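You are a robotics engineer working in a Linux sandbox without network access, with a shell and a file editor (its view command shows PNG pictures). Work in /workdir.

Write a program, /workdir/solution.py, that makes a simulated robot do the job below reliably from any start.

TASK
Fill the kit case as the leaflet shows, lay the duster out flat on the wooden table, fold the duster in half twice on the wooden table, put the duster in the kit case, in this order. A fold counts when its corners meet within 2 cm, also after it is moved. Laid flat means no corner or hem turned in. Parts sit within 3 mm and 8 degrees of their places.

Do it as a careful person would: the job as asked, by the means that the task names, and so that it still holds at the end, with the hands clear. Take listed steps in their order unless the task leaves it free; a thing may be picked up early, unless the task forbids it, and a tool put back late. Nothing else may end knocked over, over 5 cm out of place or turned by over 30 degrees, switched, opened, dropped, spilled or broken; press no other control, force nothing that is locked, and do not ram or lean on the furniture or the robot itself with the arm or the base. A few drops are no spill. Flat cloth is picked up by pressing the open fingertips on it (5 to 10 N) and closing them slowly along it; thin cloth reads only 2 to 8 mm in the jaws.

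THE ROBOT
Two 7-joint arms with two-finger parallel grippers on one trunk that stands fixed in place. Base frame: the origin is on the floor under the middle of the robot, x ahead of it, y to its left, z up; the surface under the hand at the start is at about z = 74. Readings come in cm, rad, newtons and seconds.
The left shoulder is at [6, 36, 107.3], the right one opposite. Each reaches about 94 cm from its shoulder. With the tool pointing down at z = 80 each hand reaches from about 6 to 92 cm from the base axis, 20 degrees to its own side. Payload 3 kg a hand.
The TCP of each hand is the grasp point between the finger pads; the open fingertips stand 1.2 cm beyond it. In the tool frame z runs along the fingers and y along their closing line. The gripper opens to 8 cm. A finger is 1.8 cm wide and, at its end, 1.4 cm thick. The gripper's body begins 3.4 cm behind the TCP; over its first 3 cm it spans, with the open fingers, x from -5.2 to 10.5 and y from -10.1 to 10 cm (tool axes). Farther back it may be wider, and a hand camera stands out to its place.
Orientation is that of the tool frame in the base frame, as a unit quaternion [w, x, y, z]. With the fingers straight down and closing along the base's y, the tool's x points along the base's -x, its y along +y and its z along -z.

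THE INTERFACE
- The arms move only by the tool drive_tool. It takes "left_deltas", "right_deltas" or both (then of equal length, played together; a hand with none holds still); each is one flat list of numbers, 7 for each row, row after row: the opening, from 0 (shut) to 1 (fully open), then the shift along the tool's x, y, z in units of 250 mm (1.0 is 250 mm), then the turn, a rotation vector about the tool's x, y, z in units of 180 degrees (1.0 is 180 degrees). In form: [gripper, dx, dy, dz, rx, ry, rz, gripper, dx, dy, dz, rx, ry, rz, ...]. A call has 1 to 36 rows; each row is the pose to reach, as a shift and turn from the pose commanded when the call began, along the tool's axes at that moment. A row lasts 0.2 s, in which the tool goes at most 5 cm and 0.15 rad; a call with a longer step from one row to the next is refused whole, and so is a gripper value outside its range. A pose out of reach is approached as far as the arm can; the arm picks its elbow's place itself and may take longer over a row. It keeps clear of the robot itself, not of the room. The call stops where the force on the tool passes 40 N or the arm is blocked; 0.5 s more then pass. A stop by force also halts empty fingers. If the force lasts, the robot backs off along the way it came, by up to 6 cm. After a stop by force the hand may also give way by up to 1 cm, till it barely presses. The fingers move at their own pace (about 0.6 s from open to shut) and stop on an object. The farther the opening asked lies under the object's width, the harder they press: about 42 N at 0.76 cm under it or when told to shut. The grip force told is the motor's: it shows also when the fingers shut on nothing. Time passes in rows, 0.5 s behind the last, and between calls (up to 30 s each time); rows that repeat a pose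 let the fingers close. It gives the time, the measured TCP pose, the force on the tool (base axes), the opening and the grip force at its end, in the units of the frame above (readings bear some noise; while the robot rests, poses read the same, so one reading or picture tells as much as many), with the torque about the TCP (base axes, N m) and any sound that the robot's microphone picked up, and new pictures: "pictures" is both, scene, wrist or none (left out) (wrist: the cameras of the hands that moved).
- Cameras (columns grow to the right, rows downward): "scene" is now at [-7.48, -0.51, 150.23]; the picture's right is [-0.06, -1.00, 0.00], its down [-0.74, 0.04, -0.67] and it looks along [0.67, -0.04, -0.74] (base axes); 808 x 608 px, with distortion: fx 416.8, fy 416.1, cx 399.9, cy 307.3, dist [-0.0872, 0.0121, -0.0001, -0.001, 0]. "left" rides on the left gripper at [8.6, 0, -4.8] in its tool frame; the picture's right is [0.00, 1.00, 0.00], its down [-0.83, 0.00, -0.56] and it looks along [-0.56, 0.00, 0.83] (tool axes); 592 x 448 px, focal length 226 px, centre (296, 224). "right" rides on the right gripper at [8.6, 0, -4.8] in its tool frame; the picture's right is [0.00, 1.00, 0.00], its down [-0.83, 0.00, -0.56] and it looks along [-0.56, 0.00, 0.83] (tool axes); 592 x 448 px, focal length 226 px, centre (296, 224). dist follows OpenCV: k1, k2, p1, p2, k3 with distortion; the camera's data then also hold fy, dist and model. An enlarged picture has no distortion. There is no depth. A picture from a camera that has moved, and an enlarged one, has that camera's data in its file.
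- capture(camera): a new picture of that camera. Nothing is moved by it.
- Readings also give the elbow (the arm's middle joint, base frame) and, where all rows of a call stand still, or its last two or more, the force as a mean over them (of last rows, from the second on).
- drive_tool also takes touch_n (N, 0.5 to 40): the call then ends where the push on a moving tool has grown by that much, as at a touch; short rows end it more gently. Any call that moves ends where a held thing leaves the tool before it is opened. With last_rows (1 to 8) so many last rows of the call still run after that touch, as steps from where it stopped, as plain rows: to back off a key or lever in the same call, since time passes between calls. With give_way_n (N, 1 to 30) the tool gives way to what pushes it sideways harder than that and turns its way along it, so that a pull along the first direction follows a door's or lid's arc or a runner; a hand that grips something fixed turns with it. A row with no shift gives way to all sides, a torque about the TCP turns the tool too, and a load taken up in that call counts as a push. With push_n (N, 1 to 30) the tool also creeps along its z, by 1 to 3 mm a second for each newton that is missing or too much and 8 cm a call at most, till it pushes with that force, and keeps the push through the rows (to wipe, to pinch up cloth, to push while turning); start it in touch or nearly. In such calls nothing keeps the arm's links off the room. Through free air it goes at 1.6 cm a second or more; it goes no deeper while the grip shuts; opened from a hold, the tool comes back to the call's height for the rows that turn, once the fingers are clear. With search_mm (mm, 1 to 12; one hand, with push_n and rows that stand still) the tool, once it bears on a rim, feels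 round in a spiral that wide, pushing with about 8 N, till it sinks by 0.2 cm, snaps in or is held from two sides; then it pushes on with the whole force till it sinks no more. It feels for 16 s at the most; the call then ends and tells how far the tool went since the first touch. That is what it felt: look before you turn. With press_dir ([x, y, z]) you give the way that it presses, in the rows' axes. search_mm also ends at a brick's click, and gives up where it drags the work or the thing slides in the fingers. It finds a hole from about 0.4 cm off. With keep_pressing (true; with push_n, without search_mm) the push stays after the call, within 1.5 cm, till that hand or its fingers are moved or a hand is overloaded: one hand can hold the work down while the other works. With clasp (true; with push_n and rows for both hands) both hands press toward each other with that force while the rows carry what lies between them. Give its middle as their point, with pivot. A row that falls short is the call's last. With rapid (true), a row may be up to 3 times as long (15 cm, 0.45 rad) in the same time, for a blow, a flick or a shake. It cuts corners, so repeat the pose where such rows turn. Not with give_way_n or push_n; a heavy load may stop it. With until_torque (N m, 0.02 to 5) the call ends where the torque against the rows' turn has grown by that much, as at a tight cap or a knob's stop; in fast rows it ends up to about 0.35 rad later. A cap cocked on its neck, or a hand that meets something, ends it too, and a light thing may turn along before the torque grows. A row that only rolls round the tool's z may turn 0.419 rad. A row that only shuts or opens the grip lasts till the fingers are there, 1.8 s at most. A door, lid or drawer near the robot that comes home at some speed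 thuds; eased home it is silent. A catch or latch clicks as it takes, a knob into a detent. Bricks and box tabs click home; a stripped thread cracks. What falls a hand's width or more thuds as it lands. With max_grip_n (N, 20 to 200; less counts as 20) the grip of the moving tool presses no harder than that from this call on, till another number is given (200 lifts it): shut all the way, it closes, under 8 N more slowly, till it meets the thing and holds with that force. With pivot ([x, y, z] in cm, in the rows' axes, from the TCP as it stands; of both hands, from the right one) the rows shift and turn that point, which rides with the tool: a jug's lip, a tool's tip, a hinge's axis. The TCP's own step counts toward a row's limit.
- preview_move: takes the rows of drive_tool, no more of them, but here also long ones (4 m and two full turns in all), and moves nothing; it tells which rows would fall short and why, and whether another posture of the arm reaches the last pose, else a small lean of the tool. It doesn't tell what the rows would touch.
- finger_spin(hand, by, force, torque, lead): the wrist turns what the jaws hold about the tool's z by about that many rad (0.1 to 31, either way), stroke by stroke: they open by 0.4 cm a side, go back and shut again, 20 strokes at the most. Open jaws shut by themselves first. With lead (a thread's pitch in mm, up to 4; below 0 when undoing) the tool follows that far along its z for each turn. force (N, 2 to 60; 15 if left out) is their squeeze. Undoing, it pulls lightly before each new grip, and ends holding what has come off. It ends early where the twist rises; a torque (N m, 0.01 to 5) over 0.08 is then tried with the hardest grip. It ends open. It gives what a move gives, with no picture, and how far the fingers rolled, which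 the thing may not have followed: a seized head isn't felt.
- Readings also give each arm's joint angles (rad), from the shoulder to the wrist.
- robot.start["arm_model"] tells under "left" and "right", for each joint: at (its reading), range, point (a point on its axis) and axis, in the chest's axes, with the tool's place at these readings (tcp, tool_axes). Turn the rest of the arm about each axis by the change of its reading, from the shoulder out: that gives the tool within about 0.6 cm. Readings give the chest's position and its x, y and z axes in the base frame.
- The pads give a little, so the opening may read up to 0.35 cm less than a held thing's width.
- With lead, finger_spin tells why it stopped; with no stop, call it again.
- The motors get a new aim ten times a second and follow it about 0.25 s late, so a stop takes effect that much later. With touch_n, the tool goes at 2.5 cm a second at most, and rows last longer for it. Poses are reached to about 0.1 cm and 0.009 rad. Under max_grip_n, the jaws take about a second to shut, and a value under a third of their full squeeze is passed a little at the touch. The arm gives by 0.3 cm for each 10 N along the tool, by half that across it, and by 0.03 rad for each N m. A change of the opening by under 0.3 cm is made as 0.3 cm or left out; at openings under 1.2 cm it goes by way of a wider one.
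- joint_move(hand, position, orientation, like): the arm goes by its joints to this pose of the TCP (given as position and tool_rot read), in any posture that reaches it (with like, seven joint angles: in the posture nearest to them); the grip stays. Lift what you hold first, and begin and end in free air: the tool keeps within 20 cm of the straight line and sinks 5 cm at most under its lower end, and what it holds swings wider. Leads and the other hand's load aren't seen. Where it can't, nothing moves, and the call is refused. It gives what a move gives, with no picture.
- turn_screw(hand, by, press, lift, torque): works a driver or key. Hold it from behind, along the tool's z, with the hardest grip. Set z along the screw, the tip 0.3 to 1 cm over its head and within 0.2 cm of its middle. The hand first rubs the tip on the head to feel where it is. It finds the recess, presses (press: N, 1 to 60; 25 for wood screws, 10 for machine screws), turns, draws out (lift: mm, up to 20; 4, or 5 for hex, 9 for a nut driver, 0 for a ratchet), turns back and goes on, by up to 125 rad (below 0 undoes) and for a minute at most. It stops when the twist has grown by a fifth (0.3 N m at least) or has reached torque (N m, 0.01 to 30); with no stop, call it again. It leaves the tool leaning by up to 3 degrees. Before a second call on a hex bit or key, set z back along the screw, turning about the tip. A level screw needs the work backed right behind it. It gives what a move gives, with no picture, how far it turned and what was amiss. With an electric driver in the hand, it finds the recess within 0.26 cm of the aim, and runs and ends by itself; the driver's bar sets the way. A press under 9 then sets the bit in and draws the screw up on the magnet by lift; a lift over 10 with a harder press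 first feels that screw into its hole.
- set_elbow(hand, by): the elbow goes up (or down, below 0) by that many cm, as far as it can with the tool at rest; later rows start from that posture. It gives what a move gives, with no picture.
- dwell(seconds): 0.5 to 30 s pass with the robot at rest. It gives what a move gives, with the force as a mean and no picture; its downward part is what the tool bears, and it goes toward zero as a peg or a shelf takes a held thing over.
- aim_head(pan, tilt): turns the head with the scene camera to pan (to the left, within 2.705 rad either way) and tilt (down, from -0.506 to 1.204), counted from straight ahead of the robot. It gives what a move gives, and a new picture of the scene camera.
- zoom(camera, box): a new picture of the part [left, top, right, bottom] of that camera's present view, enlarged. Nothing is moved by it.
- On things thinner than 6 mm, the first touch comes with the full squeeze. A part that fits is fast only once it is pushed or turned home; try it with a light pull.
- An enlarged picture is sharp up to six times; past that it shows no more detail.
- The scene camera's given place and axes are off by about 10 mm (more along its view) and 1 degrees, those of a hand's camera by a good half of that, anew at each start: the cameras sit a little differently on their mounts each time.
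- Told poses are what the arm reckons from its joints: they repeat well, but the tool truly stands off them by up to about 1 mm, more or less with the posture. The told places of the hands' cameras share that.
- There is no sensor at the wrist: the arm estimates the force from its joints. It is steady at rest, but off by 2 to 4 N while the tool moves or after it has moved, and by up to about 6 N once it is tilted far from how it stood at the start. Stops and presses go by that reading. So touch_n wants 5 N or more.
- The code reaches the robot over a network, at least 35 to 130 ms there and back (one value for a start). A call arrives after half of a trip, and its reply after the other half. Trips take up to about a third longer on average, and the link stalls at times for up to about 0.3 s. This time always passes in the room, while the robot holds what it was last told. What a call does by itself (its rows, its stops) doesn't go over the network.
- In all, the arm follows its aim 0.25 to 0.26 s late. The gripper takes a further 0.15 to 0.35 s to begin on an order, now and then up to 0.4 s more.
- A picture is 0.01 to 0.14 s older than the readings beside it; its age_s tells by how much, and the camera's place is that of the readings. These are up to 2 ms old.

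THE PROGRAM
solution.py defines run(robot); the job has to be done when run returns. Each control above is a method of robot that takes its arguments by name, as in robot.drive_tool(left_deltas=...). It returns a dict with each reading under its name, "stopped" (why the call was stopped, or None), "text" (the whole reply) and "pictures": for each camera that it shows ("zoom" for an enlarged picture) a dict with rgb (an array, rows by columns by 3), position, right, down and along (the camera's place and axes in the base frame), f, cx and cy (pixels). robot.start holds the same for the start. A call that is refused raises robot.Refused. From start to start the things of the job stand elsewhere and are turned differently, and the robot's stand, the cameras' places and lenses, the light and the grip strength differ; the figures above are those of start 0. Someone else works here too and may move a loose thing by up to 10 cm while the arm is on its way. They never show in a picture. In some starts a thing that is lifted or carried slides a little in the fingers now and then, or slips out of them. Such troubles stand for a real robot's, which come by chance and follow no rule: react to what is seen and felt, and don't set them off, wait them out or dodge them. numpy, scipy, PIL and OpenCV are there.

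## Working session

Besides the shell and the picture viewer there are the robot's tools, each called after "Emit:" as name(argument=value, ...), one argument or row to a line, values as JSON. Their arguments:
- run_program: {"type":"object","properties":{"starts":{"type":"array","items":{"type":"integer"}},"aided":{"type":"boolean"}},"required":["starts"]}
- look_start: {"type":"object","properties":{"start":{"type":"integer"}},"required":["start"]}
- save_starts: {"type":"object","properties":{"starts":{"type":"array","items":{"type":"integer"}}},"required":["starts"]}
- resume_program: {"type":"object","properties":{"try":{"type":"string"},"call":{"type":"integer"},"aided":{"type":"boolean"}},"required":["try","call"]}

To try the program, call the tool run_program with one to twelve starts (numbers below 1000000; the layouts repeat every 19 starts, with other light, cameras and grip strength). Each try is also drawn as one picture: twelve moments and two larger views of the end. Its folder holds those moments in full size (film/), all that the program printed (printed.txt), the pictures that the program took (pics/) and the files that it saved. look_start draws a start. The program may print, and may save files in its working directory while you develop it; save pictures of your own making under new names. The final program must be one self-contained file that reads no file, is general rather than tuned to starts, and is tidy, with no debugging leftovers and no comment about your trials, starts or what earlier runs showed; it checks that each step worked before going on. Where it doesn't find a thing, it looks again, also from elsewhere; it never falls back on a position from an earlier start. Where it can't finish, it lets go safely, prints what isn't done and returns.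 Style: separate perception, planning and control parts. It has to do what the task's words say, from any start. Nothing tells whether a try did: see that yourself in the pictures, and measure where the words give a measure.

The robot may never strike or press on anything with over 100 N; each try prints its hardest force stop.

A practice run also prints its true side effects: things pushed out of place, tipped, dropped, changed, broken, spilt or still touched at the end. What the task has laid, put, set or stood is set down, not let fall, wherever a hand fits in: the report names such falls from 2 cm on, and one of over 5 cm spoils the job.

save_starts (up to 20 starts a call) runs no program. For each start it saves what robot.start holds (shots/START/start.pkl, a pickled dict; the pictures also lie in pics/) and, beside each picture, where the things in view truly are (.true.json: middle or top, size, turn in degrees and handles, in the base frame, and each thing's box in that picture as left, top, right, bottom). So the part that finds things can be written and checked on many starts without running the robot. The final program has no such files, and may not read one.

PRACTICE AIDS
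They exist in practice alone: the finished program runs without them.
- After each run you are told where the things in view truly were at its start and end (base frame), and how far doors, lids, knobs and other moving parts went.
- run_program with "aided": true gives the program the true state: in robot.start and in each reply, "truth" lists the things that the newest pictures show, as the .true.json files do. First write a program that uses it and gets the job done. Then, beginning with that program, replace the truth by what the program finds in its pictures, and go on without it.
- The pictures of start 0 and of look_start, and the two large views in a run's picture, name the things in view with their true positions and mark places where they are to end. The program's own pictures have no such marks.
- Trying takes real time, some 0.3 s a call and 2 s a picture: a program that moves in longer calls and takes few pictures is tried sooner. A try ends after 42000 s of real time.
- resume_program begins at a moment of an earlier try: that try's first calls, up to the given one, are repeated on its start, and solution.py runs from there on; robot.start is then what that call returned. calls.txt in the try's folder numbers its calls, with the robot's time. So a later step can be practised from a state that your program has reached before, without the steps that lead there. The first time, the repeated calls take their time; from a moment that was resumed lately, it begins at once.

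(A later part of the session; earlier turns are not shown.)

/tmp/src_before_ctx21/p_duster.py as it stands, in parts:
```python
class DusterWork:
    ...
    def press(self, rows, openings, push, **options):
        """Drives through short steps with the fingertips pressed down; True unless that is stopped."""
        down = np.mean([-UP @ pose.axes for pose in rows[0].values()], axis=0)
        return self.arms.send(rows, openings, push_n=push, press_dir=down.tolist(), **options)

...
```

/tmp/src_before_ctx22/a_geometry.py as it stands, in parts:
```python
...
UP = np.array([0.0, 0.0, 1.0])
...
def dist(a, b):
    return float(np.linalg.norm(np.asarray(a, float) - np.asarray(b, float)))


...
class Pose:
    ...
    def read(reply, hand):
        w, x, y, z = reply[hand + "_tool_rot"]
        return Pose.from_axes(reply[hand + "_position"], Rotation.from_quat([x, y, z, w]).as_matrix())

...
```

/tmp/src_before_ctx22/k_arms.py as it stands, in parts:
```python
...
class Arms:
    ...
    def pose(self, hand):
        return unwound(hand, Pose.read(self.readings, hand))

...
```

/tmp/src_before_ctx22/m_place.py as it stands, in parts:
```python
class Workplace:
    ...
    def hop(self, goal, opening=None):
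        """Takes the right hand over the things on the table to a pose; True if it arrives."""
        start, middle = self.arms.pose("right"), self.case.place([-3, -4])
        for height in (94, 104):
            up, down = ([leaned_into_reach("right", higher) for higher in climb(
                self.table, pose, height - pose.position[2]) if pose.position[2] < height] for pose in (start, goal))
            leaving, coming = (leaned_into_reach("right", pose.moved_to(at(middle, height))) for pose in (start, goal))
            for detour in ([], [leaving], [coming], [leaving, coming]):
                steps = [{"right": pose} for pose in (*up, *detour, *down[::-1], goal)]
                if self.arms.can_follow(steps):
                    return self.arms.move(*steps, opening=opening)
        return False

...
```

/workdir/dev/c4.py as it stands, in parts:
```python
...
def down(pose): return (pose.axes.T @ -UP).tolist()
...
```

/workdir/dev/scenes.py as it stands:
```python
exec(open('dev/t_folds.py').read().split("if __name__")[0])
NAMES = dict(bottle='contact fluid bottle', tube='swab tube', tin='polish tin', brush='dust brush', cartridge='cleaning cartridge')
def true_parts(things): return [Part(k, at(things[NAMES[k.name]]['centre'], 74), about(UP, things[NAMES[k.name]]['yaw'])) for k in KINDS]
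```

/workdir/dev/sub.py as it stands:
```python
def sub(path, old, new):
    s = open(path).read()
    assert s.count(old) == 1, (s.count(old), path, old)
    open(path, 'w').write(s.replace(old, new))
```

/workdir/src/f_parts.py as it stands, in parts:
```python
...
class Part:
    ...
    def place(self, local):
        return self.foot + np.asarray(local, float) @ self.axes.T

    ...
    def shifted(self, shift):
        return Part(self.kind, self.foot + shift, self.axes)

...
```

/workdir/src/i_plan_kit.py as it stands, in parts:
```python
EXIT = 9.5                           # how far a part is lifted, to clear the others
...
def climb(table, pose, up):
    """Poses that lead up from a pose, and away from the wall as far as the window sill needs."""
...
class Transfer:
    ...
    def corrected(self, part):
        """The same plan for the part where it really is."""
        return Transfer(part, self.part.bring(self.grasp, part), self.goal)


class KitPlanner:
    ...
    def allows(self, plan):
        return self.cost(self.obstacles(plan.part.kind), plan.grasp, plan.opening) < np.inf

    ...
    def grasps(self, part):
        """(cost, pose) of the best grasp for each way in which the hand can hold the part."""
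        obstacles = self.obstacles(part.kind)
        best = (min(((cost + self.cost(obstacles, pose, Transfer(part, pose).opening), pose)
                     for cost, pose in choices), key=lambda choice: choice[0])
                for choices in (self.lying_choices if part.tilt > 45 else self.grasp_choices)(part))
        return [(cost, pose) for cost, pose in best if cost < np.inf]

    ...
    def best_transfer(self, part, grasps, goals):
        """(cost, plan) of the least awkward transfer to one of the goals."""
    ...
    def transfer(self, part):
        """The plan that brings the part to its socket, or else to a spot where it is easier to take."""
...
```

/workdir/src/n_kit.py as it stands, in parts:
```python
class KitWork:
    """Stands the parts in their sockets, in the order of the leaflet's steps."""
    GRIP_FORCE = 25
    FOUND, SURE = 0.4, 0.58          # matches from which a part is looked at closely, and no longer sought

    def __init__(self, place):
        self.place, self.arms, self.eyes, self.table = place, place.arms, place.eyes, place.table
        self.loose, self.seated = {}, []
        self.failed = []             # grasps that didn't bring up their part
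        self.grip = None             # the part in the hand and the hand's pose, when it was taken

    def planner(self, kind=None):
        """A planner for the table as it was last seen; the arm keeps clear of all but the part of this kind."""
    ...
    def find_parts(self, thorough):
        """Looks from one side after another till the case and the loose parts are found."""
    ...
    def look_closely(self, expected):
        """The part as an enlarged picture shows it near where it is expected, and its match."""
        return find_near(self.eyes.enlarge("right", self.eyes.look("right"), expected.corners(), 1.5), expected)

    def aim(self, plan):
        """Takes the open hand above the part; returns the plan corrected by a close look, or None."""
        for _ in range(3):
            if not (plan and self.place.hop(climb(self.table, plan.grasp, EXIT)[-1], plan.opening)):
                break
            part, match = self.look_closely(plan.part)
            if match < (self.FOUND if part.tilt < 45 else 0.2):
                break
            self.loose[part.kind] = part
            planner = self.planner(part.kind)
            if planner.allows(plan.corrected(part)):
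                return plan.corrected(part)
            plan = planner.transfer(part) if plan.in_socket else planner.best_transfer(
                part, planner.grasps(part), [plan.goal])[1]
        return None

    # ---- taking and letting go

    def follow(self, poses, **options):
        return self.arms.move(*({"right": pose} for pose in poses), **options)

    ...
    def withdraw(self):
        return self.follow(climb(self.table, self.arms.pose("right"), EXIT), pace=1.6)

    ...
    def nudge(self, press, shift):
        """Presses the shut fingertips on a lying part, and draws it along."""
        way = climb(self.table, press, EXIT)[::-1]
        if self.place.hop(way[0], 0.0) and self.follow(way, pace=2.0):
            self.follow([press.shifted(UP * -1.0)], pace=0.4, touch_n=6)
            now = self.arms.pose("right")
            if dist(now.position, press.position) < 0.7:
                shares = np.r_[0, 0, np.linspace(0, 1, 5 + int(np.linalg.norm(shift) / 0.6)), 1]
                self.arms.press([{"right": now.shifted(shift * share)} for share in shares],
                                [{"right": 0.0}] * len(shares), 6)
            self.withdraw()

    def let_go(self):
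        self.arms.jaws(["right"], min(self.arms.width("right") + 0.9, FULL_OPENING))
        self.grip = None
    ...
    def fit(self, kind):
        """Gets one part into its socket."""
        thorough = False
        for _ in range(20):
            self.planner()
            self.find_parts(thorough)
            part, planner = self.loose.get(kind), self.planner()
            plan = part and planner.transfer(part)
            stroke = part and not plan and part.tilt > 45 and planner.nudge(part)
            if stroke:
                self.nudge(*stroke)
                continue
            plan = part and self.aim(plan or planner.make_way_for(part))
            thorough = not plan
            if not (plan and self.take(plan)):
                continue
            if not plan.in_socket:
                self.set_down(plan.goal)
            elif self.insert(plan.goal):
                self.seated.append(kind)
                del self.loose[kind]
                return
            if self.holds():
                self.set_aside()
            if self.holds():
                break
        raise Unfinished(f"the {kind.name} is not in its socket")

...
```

```bash
cd /workdir; cat > /tmp/e.py <<'E'
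exec(open('dev/sub.py').read())
f='src/m_place.py'
sub(f,'''            for detour in ([], [leaving], [coming], [leaving, coming]):
                steps = [{"right": pose} for pose in (*up, *detour, *down[::-1], goal)]
''','''            for first, detour in itertools.product((up, []), ([], [leaving], [coming], [leaving, coming])):
                steps = [{"right": pose} for pose in (*first, *detour, *down[::-1], goal)]
''')
f='src/n_kit.py'
sub(f,'''    FOUND, SURE = 0.4, 0.58          # matches from which a part is looked at closely, and no longer sought
''','''    THERE, FOUND, SURE = 0.25, 0.4, 0.58     # matches that confirm a part, suggest one, and end the search
''')
sub(f,'''        self.failed = []             # grasps that didn't bring up their part
''','''        self.failed = []             # poses of the hand that did no good
''')
sub(f,'''        for _ in range(3):
            if not (plan and self.place.hop(climb(self.table, plan.grasp, EXIT)[-1], plan.opening)):
                break
            part, match = self.look_closely(plan.part)
            if match < (self.FOUND if part.tilt < 45 else 0.2):
                break
            self.loose[part.kind] = part
            planner = self.planner(part.kind)
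            if planner.allows(plan.corrected(part)):
                return plan.corrected(part)
            plan = planner.transfer(part) if plan.in_socket else planner.best_transfer(
                part, planner.grasps(part), [plan.goal])[1]
        return None
''','''        for _ in range(3):
            if not plan:
                break
            arrived = self.place.hop(climb(self.table, plan.grasp, EXIT)[-1], plan.opening)
            part, match = self.look_closely(plan.part) if arrived else (None, 0.0)
            if match < self.THERE:
                self.failed.append(plan.grasp)
                break
            self.loose[part.kind] = part
            planner = self.planner(part.kind)
            if planner.allows(plan.corrected(part)):
                return plan.corrected(part)
            plan = planner.transfer(part) if plan.in_socket else planner.best_transfer(
                part, planner.grasps(part), [plan.goal])[1]
        return None
''')
sub(f,'''        way = climb(self.table, press, EXIT)[::-1]
        if self.place.hop(way[0], 0.0) and self.follow(way, pace=2.0):
            self.follow([press.shifted(UP * -1.0)], pace=0.4, touch_n=6)
            now = self.arms.pose("right")
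            if dist(now.position, press.position) < 0.7:
                shares = np.r_[0, 0, np.linspace(0, 1, 5 + int(np.linalg.norm(shift) / 0.6)), 1]
                self.arms.press([{"right": now.shifted(shift * share)} for share in shares],
                                [{"right": 0.0}] * len(shares), 6)
            self.withdraw()
''','''        way = climb(self.table, press, EXIT)[::-1]
        self.failed.append(press)
        if self.place.hop(way[0], 0.0):
            if self.follow(way, pace=2.0):
                self.follow([press.shifted(UP * -1.0)], pace=0.4, touch_n=6)
            now = self.arms.pose("right")
            if dist(now.position, press.position) < 0.7:
                shares = np.r_[0, 0, np.linspace(0, 1, 5 + int(np.linalg.norm(shift) / 0.6)), 1]
                self.arms.press([{"right": now.shifted(shift * share)} for share in shares],
                                [{"right": 0.0}] * len(shares), 6)
            self.withdraw()
''')
sub(f,'''        thorough = False
        for _ in range(20):
            self.planner()
            self.find_parts(thorough)
''','''        for attempt in range(24):
            self.planner()
            self.find_parts(thorough=attempt > 0)
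''')
sub(f,'''            thorough = not plan
''','')
E
python3 /tmp/e.py; cat dev/t_lie.py | head -40; cat src/p_duster.py
```

```text
exec(open('dev/scenes.py').read())
rng = np.random.default_rng(int(sys.argv[1])); res = []
for n in range(int(sys.argv[2])):
    i = rng.integers(19); T, case, things = scene(i); T.right += .15; ps = true_parts(things); k = rng.integers(5); kind = KINDS[k]
    d = np.array(things['duster']['centre'])[:2]
    while True:
        s = rng.random() ** 1.5; mid = ps[k].foot[:2] * (1 - s) + case.socket(kind.name)[:2] * s + rng.normal(0, 4, 2)
        p = attitudes(kind, True)[rng.integers(30)]; p = p.shifted(at(mid - p.middle[:2], case.floor(mid)))
        P = KitPlanner(T, case, ps[k + 1:] + [p], KINDS[:k], [])
        pts = p.place([[0, 0, z] for z in np.linspace(0, kind.height, 6)])
        if min(o.distance(pts) for o in P.obstacles(kind)) > kind.half[0] + .1 and T.holds(pts, 1).all(): break
    parts = {q.kind: q for q in ps[k + 1:] + [p]}; out = []; t = time.time()
    for _ in range(14):
        P = KitPlanner(T, case, list(parts.values()), KINDS[:k], []); plan = P.transfer(parts[kind]); q = parts[kind]
        stroke = not plan and q.tilt > 45 and P.nudge(q)
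        if stroke:
            a = q.axes[:, 2]; sh = stroke[1]; parts[kind] = q.shifted((sh + a * (a @ sh)) / 2 if kind.round else sh); out.append(f'N{sh[:2].round()}p{stroke[0].angles[1]:.0f}'); continue
        plan = plan or P.make_way_for(parts[kind])
        if not plan: out.append('NONE'); break
        put = plan.part.gripped(plan.grasp).bring(plan.grasp, plan.goal)
        out.append(f"{plan.part.kind.name[:3]}{'' if plan.in_socket else '*' if plan.goal.tilt < 45 else '_'} p{plan.grasp.angles[1]:.0f}>{put.angles[1]:.0f}"); parts[plan.part.kind] = plan.goal
        if plan.in_socket: break
    res.append(bool(plan and plan.in_socket))
    if not res[-1] or 'N[' in str(out): print(i, kind.name, 'wall', round(p.middle[1] - T.right, 1), 'case', case.local(p.middle).round(), 'dir', round(bearing(p.axes[:, 2])), out, round(time.time() - t, 1))
print(np.mean(res))


class DusterWork:
    """Lays the duster flat, folds it twice and puts it in the case."""
    HOLDING = 0.08                   # the least opening that shows cloth between the pads
    PATIENCE = 7200                  # seconds after which the duster isn't begun anew

    def __init__(self, place):
        self.place, self.arms, self.eyes, self.table = place, place.arms, place.eyes, place.table
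        self.planner = DusterPlanner(place.table, place.case)
        self.arms.obstacles = self.planner.obstacles
        self.seen_at = self.table.left - 26
        self.trailing = 0.0          # 1 if the far hem trailed when the duster was last laid, -1 if the near
        self.slack = 0.0             # how much of its length that lay had to leave in wrinkles
        self.side = None             # the side that the hem lay on by which it was last laid
        self.overhangs = False       # whether so much of it hangs over the table's edge that it may slide off
        self.folded = False          # whether it has been folded since it was last drawn out

    # ---- looking

    def sheet_in(self, picture, z, counts=lambda places: True):
        """The outline at height z of that part of the duster which `counts`."""
        table = self.table
        plan = Plan(picture, (table.front - 5, table.right), (table.back, table.left), z, 0.125)
        plan.seen &= counts(plan.places)
        on_case = np.all(np.abs(self.place.case.local(plan.places)) < CASE_HALF + 1, axis=-1)
        return Sheet(plan, np.where(on_case, 0.3, 0.2))

    def find_case(self):
        """Measures the case anew, since it may have been moved; False if it can't be seen."""
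        place = self.place
        place.make_room_for("right")
        found = any(place.remeasure_case(picture, []) for picture in place.case_views())
        self.planner = DusterPlanner(self.table, place.case)
        self.arms.obstacles = self.planner.obstacles
        return found

    def take_view(self):
        """Takes a hand right above where the duster was seen, and the other aside; returns the first."""
        table = self.table
        hand = "left" if self.seen_at > self.planner.case_side else "right"
        view = pulled_into_reach(hand, Pose((table.front + 15, max(self.seen_at, table.right + 22), 116), 0, 20))
        aside = Pose((table.front + 4, np.clip(view.position[1] - 42, table.right + 20, -25), 110))
        step = {"left": view, "right": aside} if hand == "left" else {"left": self.place.park("left"), "right": view}
        if not self.place.go(step, opening=FULL_OPENING):
            return None
        for tangled in filter(self.arms.is_tangled, HANDS):
            self.arms.untangle(tangled, step[tangled])
        return hand

    def look(self, z=TABLE_Z + 0.2):
        """The duster's outline at height z, seen from right above it."""
        elsewhere = [self.place.case.middle[1], self.planner.lane - 10, self.planner.lane + 30]
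        for _ in range(8):
            hand = self.take_view()
            picture = hand and self.eyes.look(hand)
            sheet = picture and self.sheet_in(picture, z)
            if not (sheet and sheet.found):
                self.seen_at = elsewhere.pop() if elsewhere else self.seen_at
            elif abs(sheet.middle[1] - self.seen_at) > 12:
                self.seen_at = sheet.middle[1]
            else:
                outline = np.c_[sheet.outline, np.full(len(sheet.outline), z)]
                closer = self.sheet_in(self.eyes.enlarge(hand, picture, outline, 2.0), z)
                self.overhangs = np.sum(sheet.outline[:, 0] < self.table.front + 0.3) * OUTLINE_STEP > 12
                return closer if closer.found else sheet
        raise Unfinished("the duster can't be found")

    # ---- taking and letting go

    def holds(self, hand):
        return self.arms.opening[hand] == 0 and self.arms.width(hand) > self.HOLDING

    def knead(self, pinches, shares, more=0.0):
        """Presses the fingertips on the cloth, and moves them along it through these shares of their opening."""
        now = self.arms.poses(pinches)
        rows = [{hand: pose.shifted(pose.axes[:, 1] * 0.03 * (k % 2)) for hand, pose in now.items()}
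                for k in range(len(shares))]
        openings = [{hand: pinch.opening * share for hand, pinch in pinches.items()} for share in shares]
        push = max(pinch.push for pinch in pinches.values()) + more
        if not self.arms.press(rows, openings, push, max_grip_n=30):
            self.arms.send([self.arms.poses(pinches)], openings[-1:])

    def sweep_shut(self, hands):
        """Lowers the open fingertips till they touch, and closes them without pressing."""
        for hand in hands:
            self.arms.shift([hand], UP * -1.1, pace=0.12, touch_n=5)
        self.arms.jaws(hands, 0.0, 4, max_grip_n=200)

    def pinch(self, pinches, more=0.0):
        """Pinches the cloth; False if the hands can't get there."""
        start = {hand: pose.shifted(UP * 0.55) for hand, pose in poses_of(pinches).items()}
        if not self.place.approach(start, {hand: pinch.opening for hand, pinch in pinches.items()}):
            self.planner.refused += poses_of(pinches).items()
            return False
        pressed = {hand: pinch for hand, pinch in pinches.items() if pinch.push}
        if pressed:
            self.knead(pressed, (1, 1, 1, 1, 0.85, 0.7, 0.55, 0.4, 0.2, 0, 0), more)
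        swept = [hand for hand, pinch in pinches.items() if not pinch.push]
        if swept:
            self.sweep_shut(swept)
        self.arms.shift(pinches, UP * 0.6, max_grip_n=200)
        return True

    def take(self, pinches):
        """Pinches up the cloth, once more with a hand that comes up empty; True if all hands hold it."""
        if len(pinches) == 1 and not any(map(self.holds, HANDS)):
            self.place.make_room_for(*pinches)
        if self.pinch(pinches):
            empty = {hand: pinch for hand, pinch in pinches.items() if not self.holds(hand)}
            if not empty or (self.pinch(empty, 3.0) and all(self.holds(hand) for hand in pinches)):
                self.planner.refused = []
                return True
        self.set_down()
        return False

    def release(self, hands, opening=7.0):
        self.arms.jaws(hands, opening)
        self.arms.rise(hands, 82, pace=2.5)

    def carry(self, steps, pace):
        """Takes the duster through steps; if that fails, sets it down."""
        if all(map(self.holds, steps[0])) and self.arms.move(*steps, pace=pace) and all(map(self.holds, steps[-1])):
            return True
        self.set_down()
        return False

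    def set_down(self):
        """Lets the duster go on the table: where it is, if it has hardly left it, else on a free spot."""
        arms, holding = self.arms, [hand for hand in HANDS if self.holds(hand)]
        spot, poses = np.array([self.table.front + 18, self.planner.lane + 5]), arms.poses(holding)
        if holding and not self.overhangs and all(
                pose.position[2] < 83 and self.table.holds(pose.position, 2)
                and pose.position[1] > self.planner.case_side + 3 for pose in poses.values()):
            arms.move(landed(poses), pace=2.0)
        elif len(holding) == 2:
            pair = Pair(poses)
            arms.move(*pair.swing(spot, 92, 92), pair.step(spot, PINCH_Z + 1.5), pace=2.5)
        elif holding:
            self.place.make_room_for(*holding)
            arms.rise(holding, 100)
            arms.move(*({hand: leaned_into_reach(hand, Pose(at(spot, z), WRIST_MIDDLE[hand])) for hand in holding}
                        for z in (105, PINCH_Z + 3)), pace=2.5)
        self.release(HANDS)
        self.seen_at = spot[1]

    # ---- laying flat

    def drag_out(self, sheet, tips):
        """Hangs the duster from the first tip in reach and draws it along the table.

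        Returns where that tip ends, if the duster was drawn out in full.
        """
        if self.folded:              # farther in, the fingers get the top layer alone
            tips = [tip.shifted(tip.inward * 3.5) for tip in tips]
        for hand, tip in itertools.product(HANDS, tips):
            pinches = cheapest(self.planner.pinches(hand, sheet, tip))
            if pinches:
                break
        else:
            raise Unfinished("the duster lies out of reach")
        steps = self.planner.drag(hand)
        up = leaned_into_reach(hand, pinches[0].pose.raised_to(92 if hand == "left" else 112))
        if not (self.take({hand: pinches[0]}) and self.carry([{hand: up}], 3.5) and self.carry(steps[:1], 3.5)
                and self.carry(steps[1:], 2.5)):
            return None
        head = self.arms.pose(hand).position[:2]
        self.release([hand], 4.0)
        self.seen_at, self.trailing, self.side, self.folded = head[1] - 18, 0.0, None, False
        return head if hand == "left" else None

    def spread(self, plan):
        arms = self.arms
        if all(self.take(pinches) and self.carry(steps, 3.5) for pinches, steps in plan.takes()):
            arms.move(plan.stretched(), pace=0.4, touch_n=6)
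            if self.carry(plan.lay(Pair(arms.poses()).span - 0.9), 2.0):
                self.release(HANDS)
                self.seen_at, self.trailing, self.slack = plan.lane, -plan.way, plan.slack

    def likely_hems(self, sheet, most):
        """The pairs of tips to lay the duster by, the best first.

        While it lies doubled, its near and far side take turns. Once it is nearly open,
        it is turned the same way from one lay to the next, so that each corner gets to trail.
        """
        if sheet.area < 900:
            costs = {0: 0.0, 2: 0.3, 1: 1.8, -1: 1.8}
            costs[0 if self.trailing < 0 else 2] += 0.7 * abs(self.trailing)
        else:
            costs = {0: 0.0, 2: 3.0, 1: 0.5, -1: 0.5}
            if self.side in (-1, 0, 1):
                costs.update({-self.side: 1.5, 0: 2.5})
        return cheapest((cost + costs[side_of(a, b)], (a, b)) for cost, a, b in hems(sheet, self.trailing) if cost < most)

    def lay_by_hem(self, sheet, most):
        """Lays the duster by its likeliest hem, after sliding that within good reach; False if there is none."""
        for tips in self.likely_hems(sheet, most)[:3]:
            strokes = self.planner.fetches(sheet, tips)
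            if strokes is None:
                continue
            for hand, press, shift in filter(None, strokes):
                self.stroke({hand: press}, {hand: shift})
            if any(strokes):
                sheet = self.look()
                tips = [sheet.tip_near(tip.place + (stroke[2][:2] if stroke else 0)) for tip, stroke in zip(tips, strokes)]
            plan = dist(*(tip.place for tip in tips)) > 15 and (
                self.planner.spread(sheet, *tips, True, 0.0) or self.planner.spread(sheet, *tips, True))
            if plan:
                self.spread(plan)
                self.side = side_of(*tips)
            return True
        return False

    def stroke(self, presses, shifts, turn=0.0):
        """Presses fingertips on the cloth, and slides and turns them with it."""
        if len(presses) == 1:
            self.place.make_room_for(*presses)
        openings = {hand: press.opening for hand, press in presses.items()}
        if self.place.approach({hand: pose.shifted(UP * 0.45) for hand, pose in poses_of(presses).items()}, openings, 81):
            now, longest = self.arms.poses(presses), max(map(np.linalg.norm, shifts.values()))
            shares = np.r_[np.zeros(6), np.linspace(0, 1, min(3 + int(max(longest / 0.7, abs(turn) / 2)), 30)), 1]
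            rows = [{hand: pose.shifted(shifts[hand] * share).turned(UP, turn * share) for hand, pose in now.items()}
                    for share in shares]
            self.arms.press(rows, [openings] * len(rows), max(press.push for press in presses.values()))
            self.arms.rise(presses, 81, pace=2.0)

    def smooth(self, sheet):
        """Draws the corners of a nearly flat duster out, two at a time."""
        for presses, shifts in self.planner.smoothing(sheet):
            self.stroke(presses, shifts)
        self.trailing = 0.0

    def open_kite(self, sheet, head):
        """Lays the duster by the tip that it was drawn out by, and a point of its flank; False if it can't."""
        tip = sheet.tip_near(head)
        plan = self.planner.spread(sheet, tip, kite_flank(sheet, tip), False)
        if plan:
            self.spread(plan)
        return bool(plan)

    def is_slack(self, sheet, before):
        """Whether smoothing is worth while, after it gave these areas."""
        least = min(before[-1] + 15, 1060) if before else 930 - 30 * self.slack
        return len(before) < 2 and sheet.area > least and sheet.bluntness() < 2.2

    def lay_flat(self):
        """Draws the duster out, lays it by its hems and smooths it; returns the plan for its first fold."""
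        head, best, idle, near, smoothed = None, 700.0, 3, 0, []
        while self.arms.readings["time"] < self.PATIENCE:
            sheet = self.look()
            near += sheet.area > 1030
            if sheet.area > 1060 and sheet.shortfall() < min(0.65 + 0.03 * near, 1.0):
                plan = self.planner.first_fold(sheet.quadrilateral(), self.trailing)
                if plan:
                    return plan
            if self.is_slack(sheet, smoothed):
                self.smooth(sheet)
                smoothed.append(sheet.area)
                continue
            best, idle = (sheet.area, 0) if sheet.area > best + 40 else (best, idle + 1)
            smoothed, self.slack = [], 0.0
            if head is not None:
                laid = self.lay_by_hem(sheet, -1.2) or self.open_kite(sheet, head)
            else:
                laid = sheet.area > 300 and idle < (5 if sheet.area > 800 else 3) and self.lay_by_hem(sheet, 1.2)
            tips = likely_corners(sheet)[:4] + [sheet.tip_at(sheet.outline[:, 0].argmin())]
            if head is not None:
                tips.sort(key=lambda tip: -dist(tip.place, head))
            head = None
            if not laid:
                head, best, idle = self.drag_out(sheet, tips), 0.0, 0
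        raise Unfinished("the duster won't lie flat and neat")

    # ---- folding

    def slide_to_edge(self, sheet, plan_slide):
        """Draws the folded duster along the table till a corner overhangs; returns its corners then, or None."""
        for leeway in (0.6, 0.6, 0.8, 1.2):
            corners = sheet.folded_corners()
            slide = plan_slide(corners, leeway)
            if not slide:
                return corners if slide is None else None
            self.stroke(*slide)
            sheet = self.look()
        return None

    def take_at_edge(self, is_neat, plan_slide, take):
        """Slides the duster to the table's edge if it is neatly folded, and takes it; returns the plan, or None."""
        for attempt in range(2):
            sheet = self.look()
            corners = self.slide_to_edge(sheet, plan_slide) if attempt or is_neat(sheet) else None
            plan = None if corners is None else take(corners)
            if plan or corners is None:
                return plan
        return None

    def scoop(self, plan):
        """Closes the jaws on an overhanging corner; False if the hand can't get there."""
        arms, (above, *way) = self.arms, plan.way_in()
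        self.place.make_room_for(plan.hand)
        if not (self.place.go(above, opening=FULL_OPENING) and arms.can_reach(way)):
            return False
        if arms.move(way[0], pace=0.5, touch_n=10) and arms.move(*way[1:], pace=0.7):
            arms.play(plan.closing())
            return True
        arms.move(way[0], above, pace=1.5)
        return False

    def grips(self, hand, layers):
        """Whether so many layers of cloth lie flat between the pads."""
        return abs(self.arms.width(hand) - 0.05 - 0.0975 * layers) < 0.06

    def first_fold(self, plan):
        """Lays the flat duster down doubled, and pushes its crease over."""
        self.trailing, self.side, self.folded = 0.0, 2, True
        if self.take(plan.pinches) and self.carry(plan.lift(), 2.2) and self.carry(plan.lay(), 1.6):
            self.arms.play(plan.push_over())
            self.seen_at = plan.centre[1]

    def pinch_crease(self, pinches):
        """Tries the pinches in turn till the right hand has both layers; False if it holds nothing in the end."""
        for pinch in pinches:
            if self.holds("right"):
                self.knead({"right": pinch}, (0, 0, 0, 0, 0.2, 0.4, 0.55, 0.7, 0.85, 1, 1))
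            if self.pinch({"right": pinch}) and self.arms.width("right") > 0.45:
                break
        return self.holds("right")

    def take_end(self, corners):
        """Takes the right end of the duster, folded once, in both hands; returns the plan for it, or None."""
        plan = next((plan for plan in self.planner.turnovers(corners) if self.scoop(plan.scoop)), None)
        if plan is None:
            return None
        if self.grips("left", 2) and self.pinch_crease(plan.pinches):
            return plan
        self.release(["right"])
        self.arms.play(plan.scoop.undoing())
        return None

    def aim(self, plan):
        """Looks where the end that stays lies now; False if it isn't there."""
        end = np.array([at(corner - plan.along * back, TABLE_Z) for corner in (plan.near, plan.far) for back in (0, 8)])
        sheet = self.sheet_in(self.eyes.enlarge("left", self.eyes.look("left"), end, 4.0), TABLE_Z + 0.3,
                              lambda places: (plan.near - places) @ plan.along < 9)
        if not sheet.found:
            return False
        _, far, near, _ = sheet.quadrilateral()
        if dist(near, plan.near) > 5 or abs(dist(near, far) - HALF_FOLD) > 2:
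            return False
        plan.aim_at(near, near + unit(far - near) * HALF_FOLD)
        return True

    def second_fold(self):
        """Carries one end of the duster, folded once, over on to the other; True if it gets there."""
        plan = self.take_at_edge(Sheet.is_half, self.planner.slide_half, self.take_end)
        if not (plan and self.carry(plan.rise(), 1.6)):
            return False
        if not self.aim(plan):
            self.set_down()
            return False
        if not self.carry(plan.fall(), 1.2):
            return False
        self.arms.play(plan.letting_go("right"))
        self.place.make_room_for("left")
        self.arms.play(plan.letting_go("left"))
        self.seen_at = plan.near[1] - 9
        return True

    # ---- putting it away

    def take_corners(self, corners):
        """Takes the duster, folded twice, by its four corners; returns the plan for it, or None."""
        self.find_case()
        plan = next(filter(self.scoop, self.planner.scoops(corners)), None)
        if plan is None or self.grips("right", 4):
            return plan
        self.arms.play(plan.undoing())
        return None

    def stow(self):
        """Lays the folded duster in the tray; True if it gets there."""
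        plan = self.take_at_edge(Sheet.is_quarter, self.planner.slide_quarter, self.take_corners)
        if plan is None:
            return False
        over, *lay = self.planner.stow(plan)
        if not (self.carry(plan.lift() + [over], 2.0) and self.carry(lay, 1.4)):
            return False
        return self.arms.play(self.planner.leave(plan))

    def is_stowed(self):
        self.find_case()
        self.seen_at = self.place.case.middle[1]
        return self.planner.is_stowed(self.look(TRAY_Z + 0.4))

    def run(self):
        """Goes through the steps, and begins anew from the flat duster where one of them goes wrong."""
        while True:
            self.find_case()
            self.first_fold(self.lay_flat())
            if self.second_fold() and self.stow() and self.is_stowed():
                return
```

```bash
cd /workdir; sed -i 's/p = attitudes(kind, True)\[rng.integers(30)\]/A = attitudes(kind, True); p = A[rng.integers(len(A))]/; s/k = rng.integers(5);/k = int(sys.argv[3]) if sys.argv[3:] else rng.integers(5);/; s/> kind.half\[0\] + .1 and/> (kind.half[0] if p.width(UP) < 5 else 1) + .1 and/; s/if not res\[-1\] or .N\[. in str(out): print(i,/if not res[-1] or sys.argv[3:]: print(i, p.width(UP).__round__(),/' dev/t_lie.py; (python3 dev/t_lie.py 1 24 4 > /tmp/a.txt &); python3 dev/t_lie.py 2 40; cat /tmp/a.txt | cut -c1-150
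```

```text
1.0
8 6 cartridge wall 11.1 case [ -6. -18.] dir -6 ['N[0. 2.]p30', 'car* p-20>70', 'car p0>0'] 1.6
7 2 cartridge wall 11.3 case [  8. -18.] dir -150 ['car_ p0>0', 'car* p-20>70', 'car p0>0'] 0.7
10 6 cartridge wall 13.3 case [ -9. -16.] dir -54 ['car_ p32>32', 'car* p-20>70', 'car p0>0'] 0.8
8 2 cartridge wall 9.0 case [-12. -20.] dir 90 ['car_ p20>20', 'car* p-20>70', 'car p0>0'] 0.8
4 6 cartridge wall 10.9 case [ 23. -18.] dir 6 ['N[-0.  2.]p0', 'car_ p0>0', 'car* p-20>70', 'car p0>0'] 1.7
2 6 cartridge wall 6.2 case [ -6. -23.] dir 114 ['car* p-20>70', 'car p0>0'] 0.6
12 2 cartridge wall 10.2 case [ 16. -19.] dir -162 ['car_ p32>32', 'car* p-20>70', 'car p0>0'] 0.8
12 2 cartridge wall 10.0 case [ 14. -19.] dir 54 ['car_ p0>0', 'car* p-20>70', 'car p0>0'] 0.8
15 6 cartridge wall 11.1 case [ -0. -18.] dir -90 ['car_ p32>32', 'car* p-20>70', 'car p0>0'] 0.8
8 6 cartridge wall 14.1 case [-11. -15.] dir -162 ['car_ p32>32', 'car* p-20>70', 'car p0>0'] 0.7
0 6 cartridge wall 18.6 case [ 28. -11.] dir 150 ['N[-2. -3.]p-12', 'car_ p0>0', 'car* p-20>70', 'car p0>0'] 1.2
12 6 cartridge wall 15.3 case [  4. -14.] dir -6 ['car_ p0>0', 'car* p-20>70', 'car p0>0'] 0.9
14 2 cartridge wall 11.9 case [ 16. -17.] dir 42 ['car_ p0>0', 'car* p-20>70', 'car p0>0'] 0.7
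16 2 cartridge wall 9.1 case [ 10. -20.] dir -66 ['car_ p0>0', 'car* p-20>70', 'car p0>0'] 0.7
4 6 cartridge wall 10.4 case [ 20. -19.] dir -126 ['car_ p32>32', 'car* p-20>70', 'car p0>0'] 0.8
14 2 cartridge wall 7.2 case [  7. -22.] dir 6 ['N[-0.  4.]p-12', 'car_ p0>0', 'car* p-20>70', 'car p0>0'] 1.3
8 2 cartridge wall 8.7 case [-11. -21.] dir 54 ['car_ p20>20', 'car* p-20>70', 'car p0>0'] 0.8
5 2 cartridge wall 7.9 case [ 16. -21.] dir -42 ['car_ p44>44', 'car* p-20>70', 'car p0>0'] 0.8
18 6 cartridge wall 10.4 case [ -5. -19.] dir -54 ['car_ p32>32', 'car* p-20>70', 'car p0>0'] 0.7
17 2 cartridge wall 10.9 case [ 18. -18.] dir -174 ['car_ p32>32', 'car* p-20>70', 'car p-22>-22'] 0.8
9 2 cartridge wall 6.4 case [ -7. -23.] dir 54 ['car_ p32>32', 'car* p-20>70', 'car p0>0'] 0.7
17 6 cartridge wall 13.8 case [ 14. -16.] dir 42 ['car_ p0>0', 'car* p-20>70', 'car p0>0'] 0.8
18 6 cartridge wall 12.2 case [-11. -17.] dir -114 ['car_ p32>32', 'car* p-20>70', 'car p0>0'] 0.7
3 2 cartridge wall 8.9 case [ -6. -20.] dir 138 ['car_ p20>20', 'car* p-20>70', 'car p0>0'] 0.7
1.0
```

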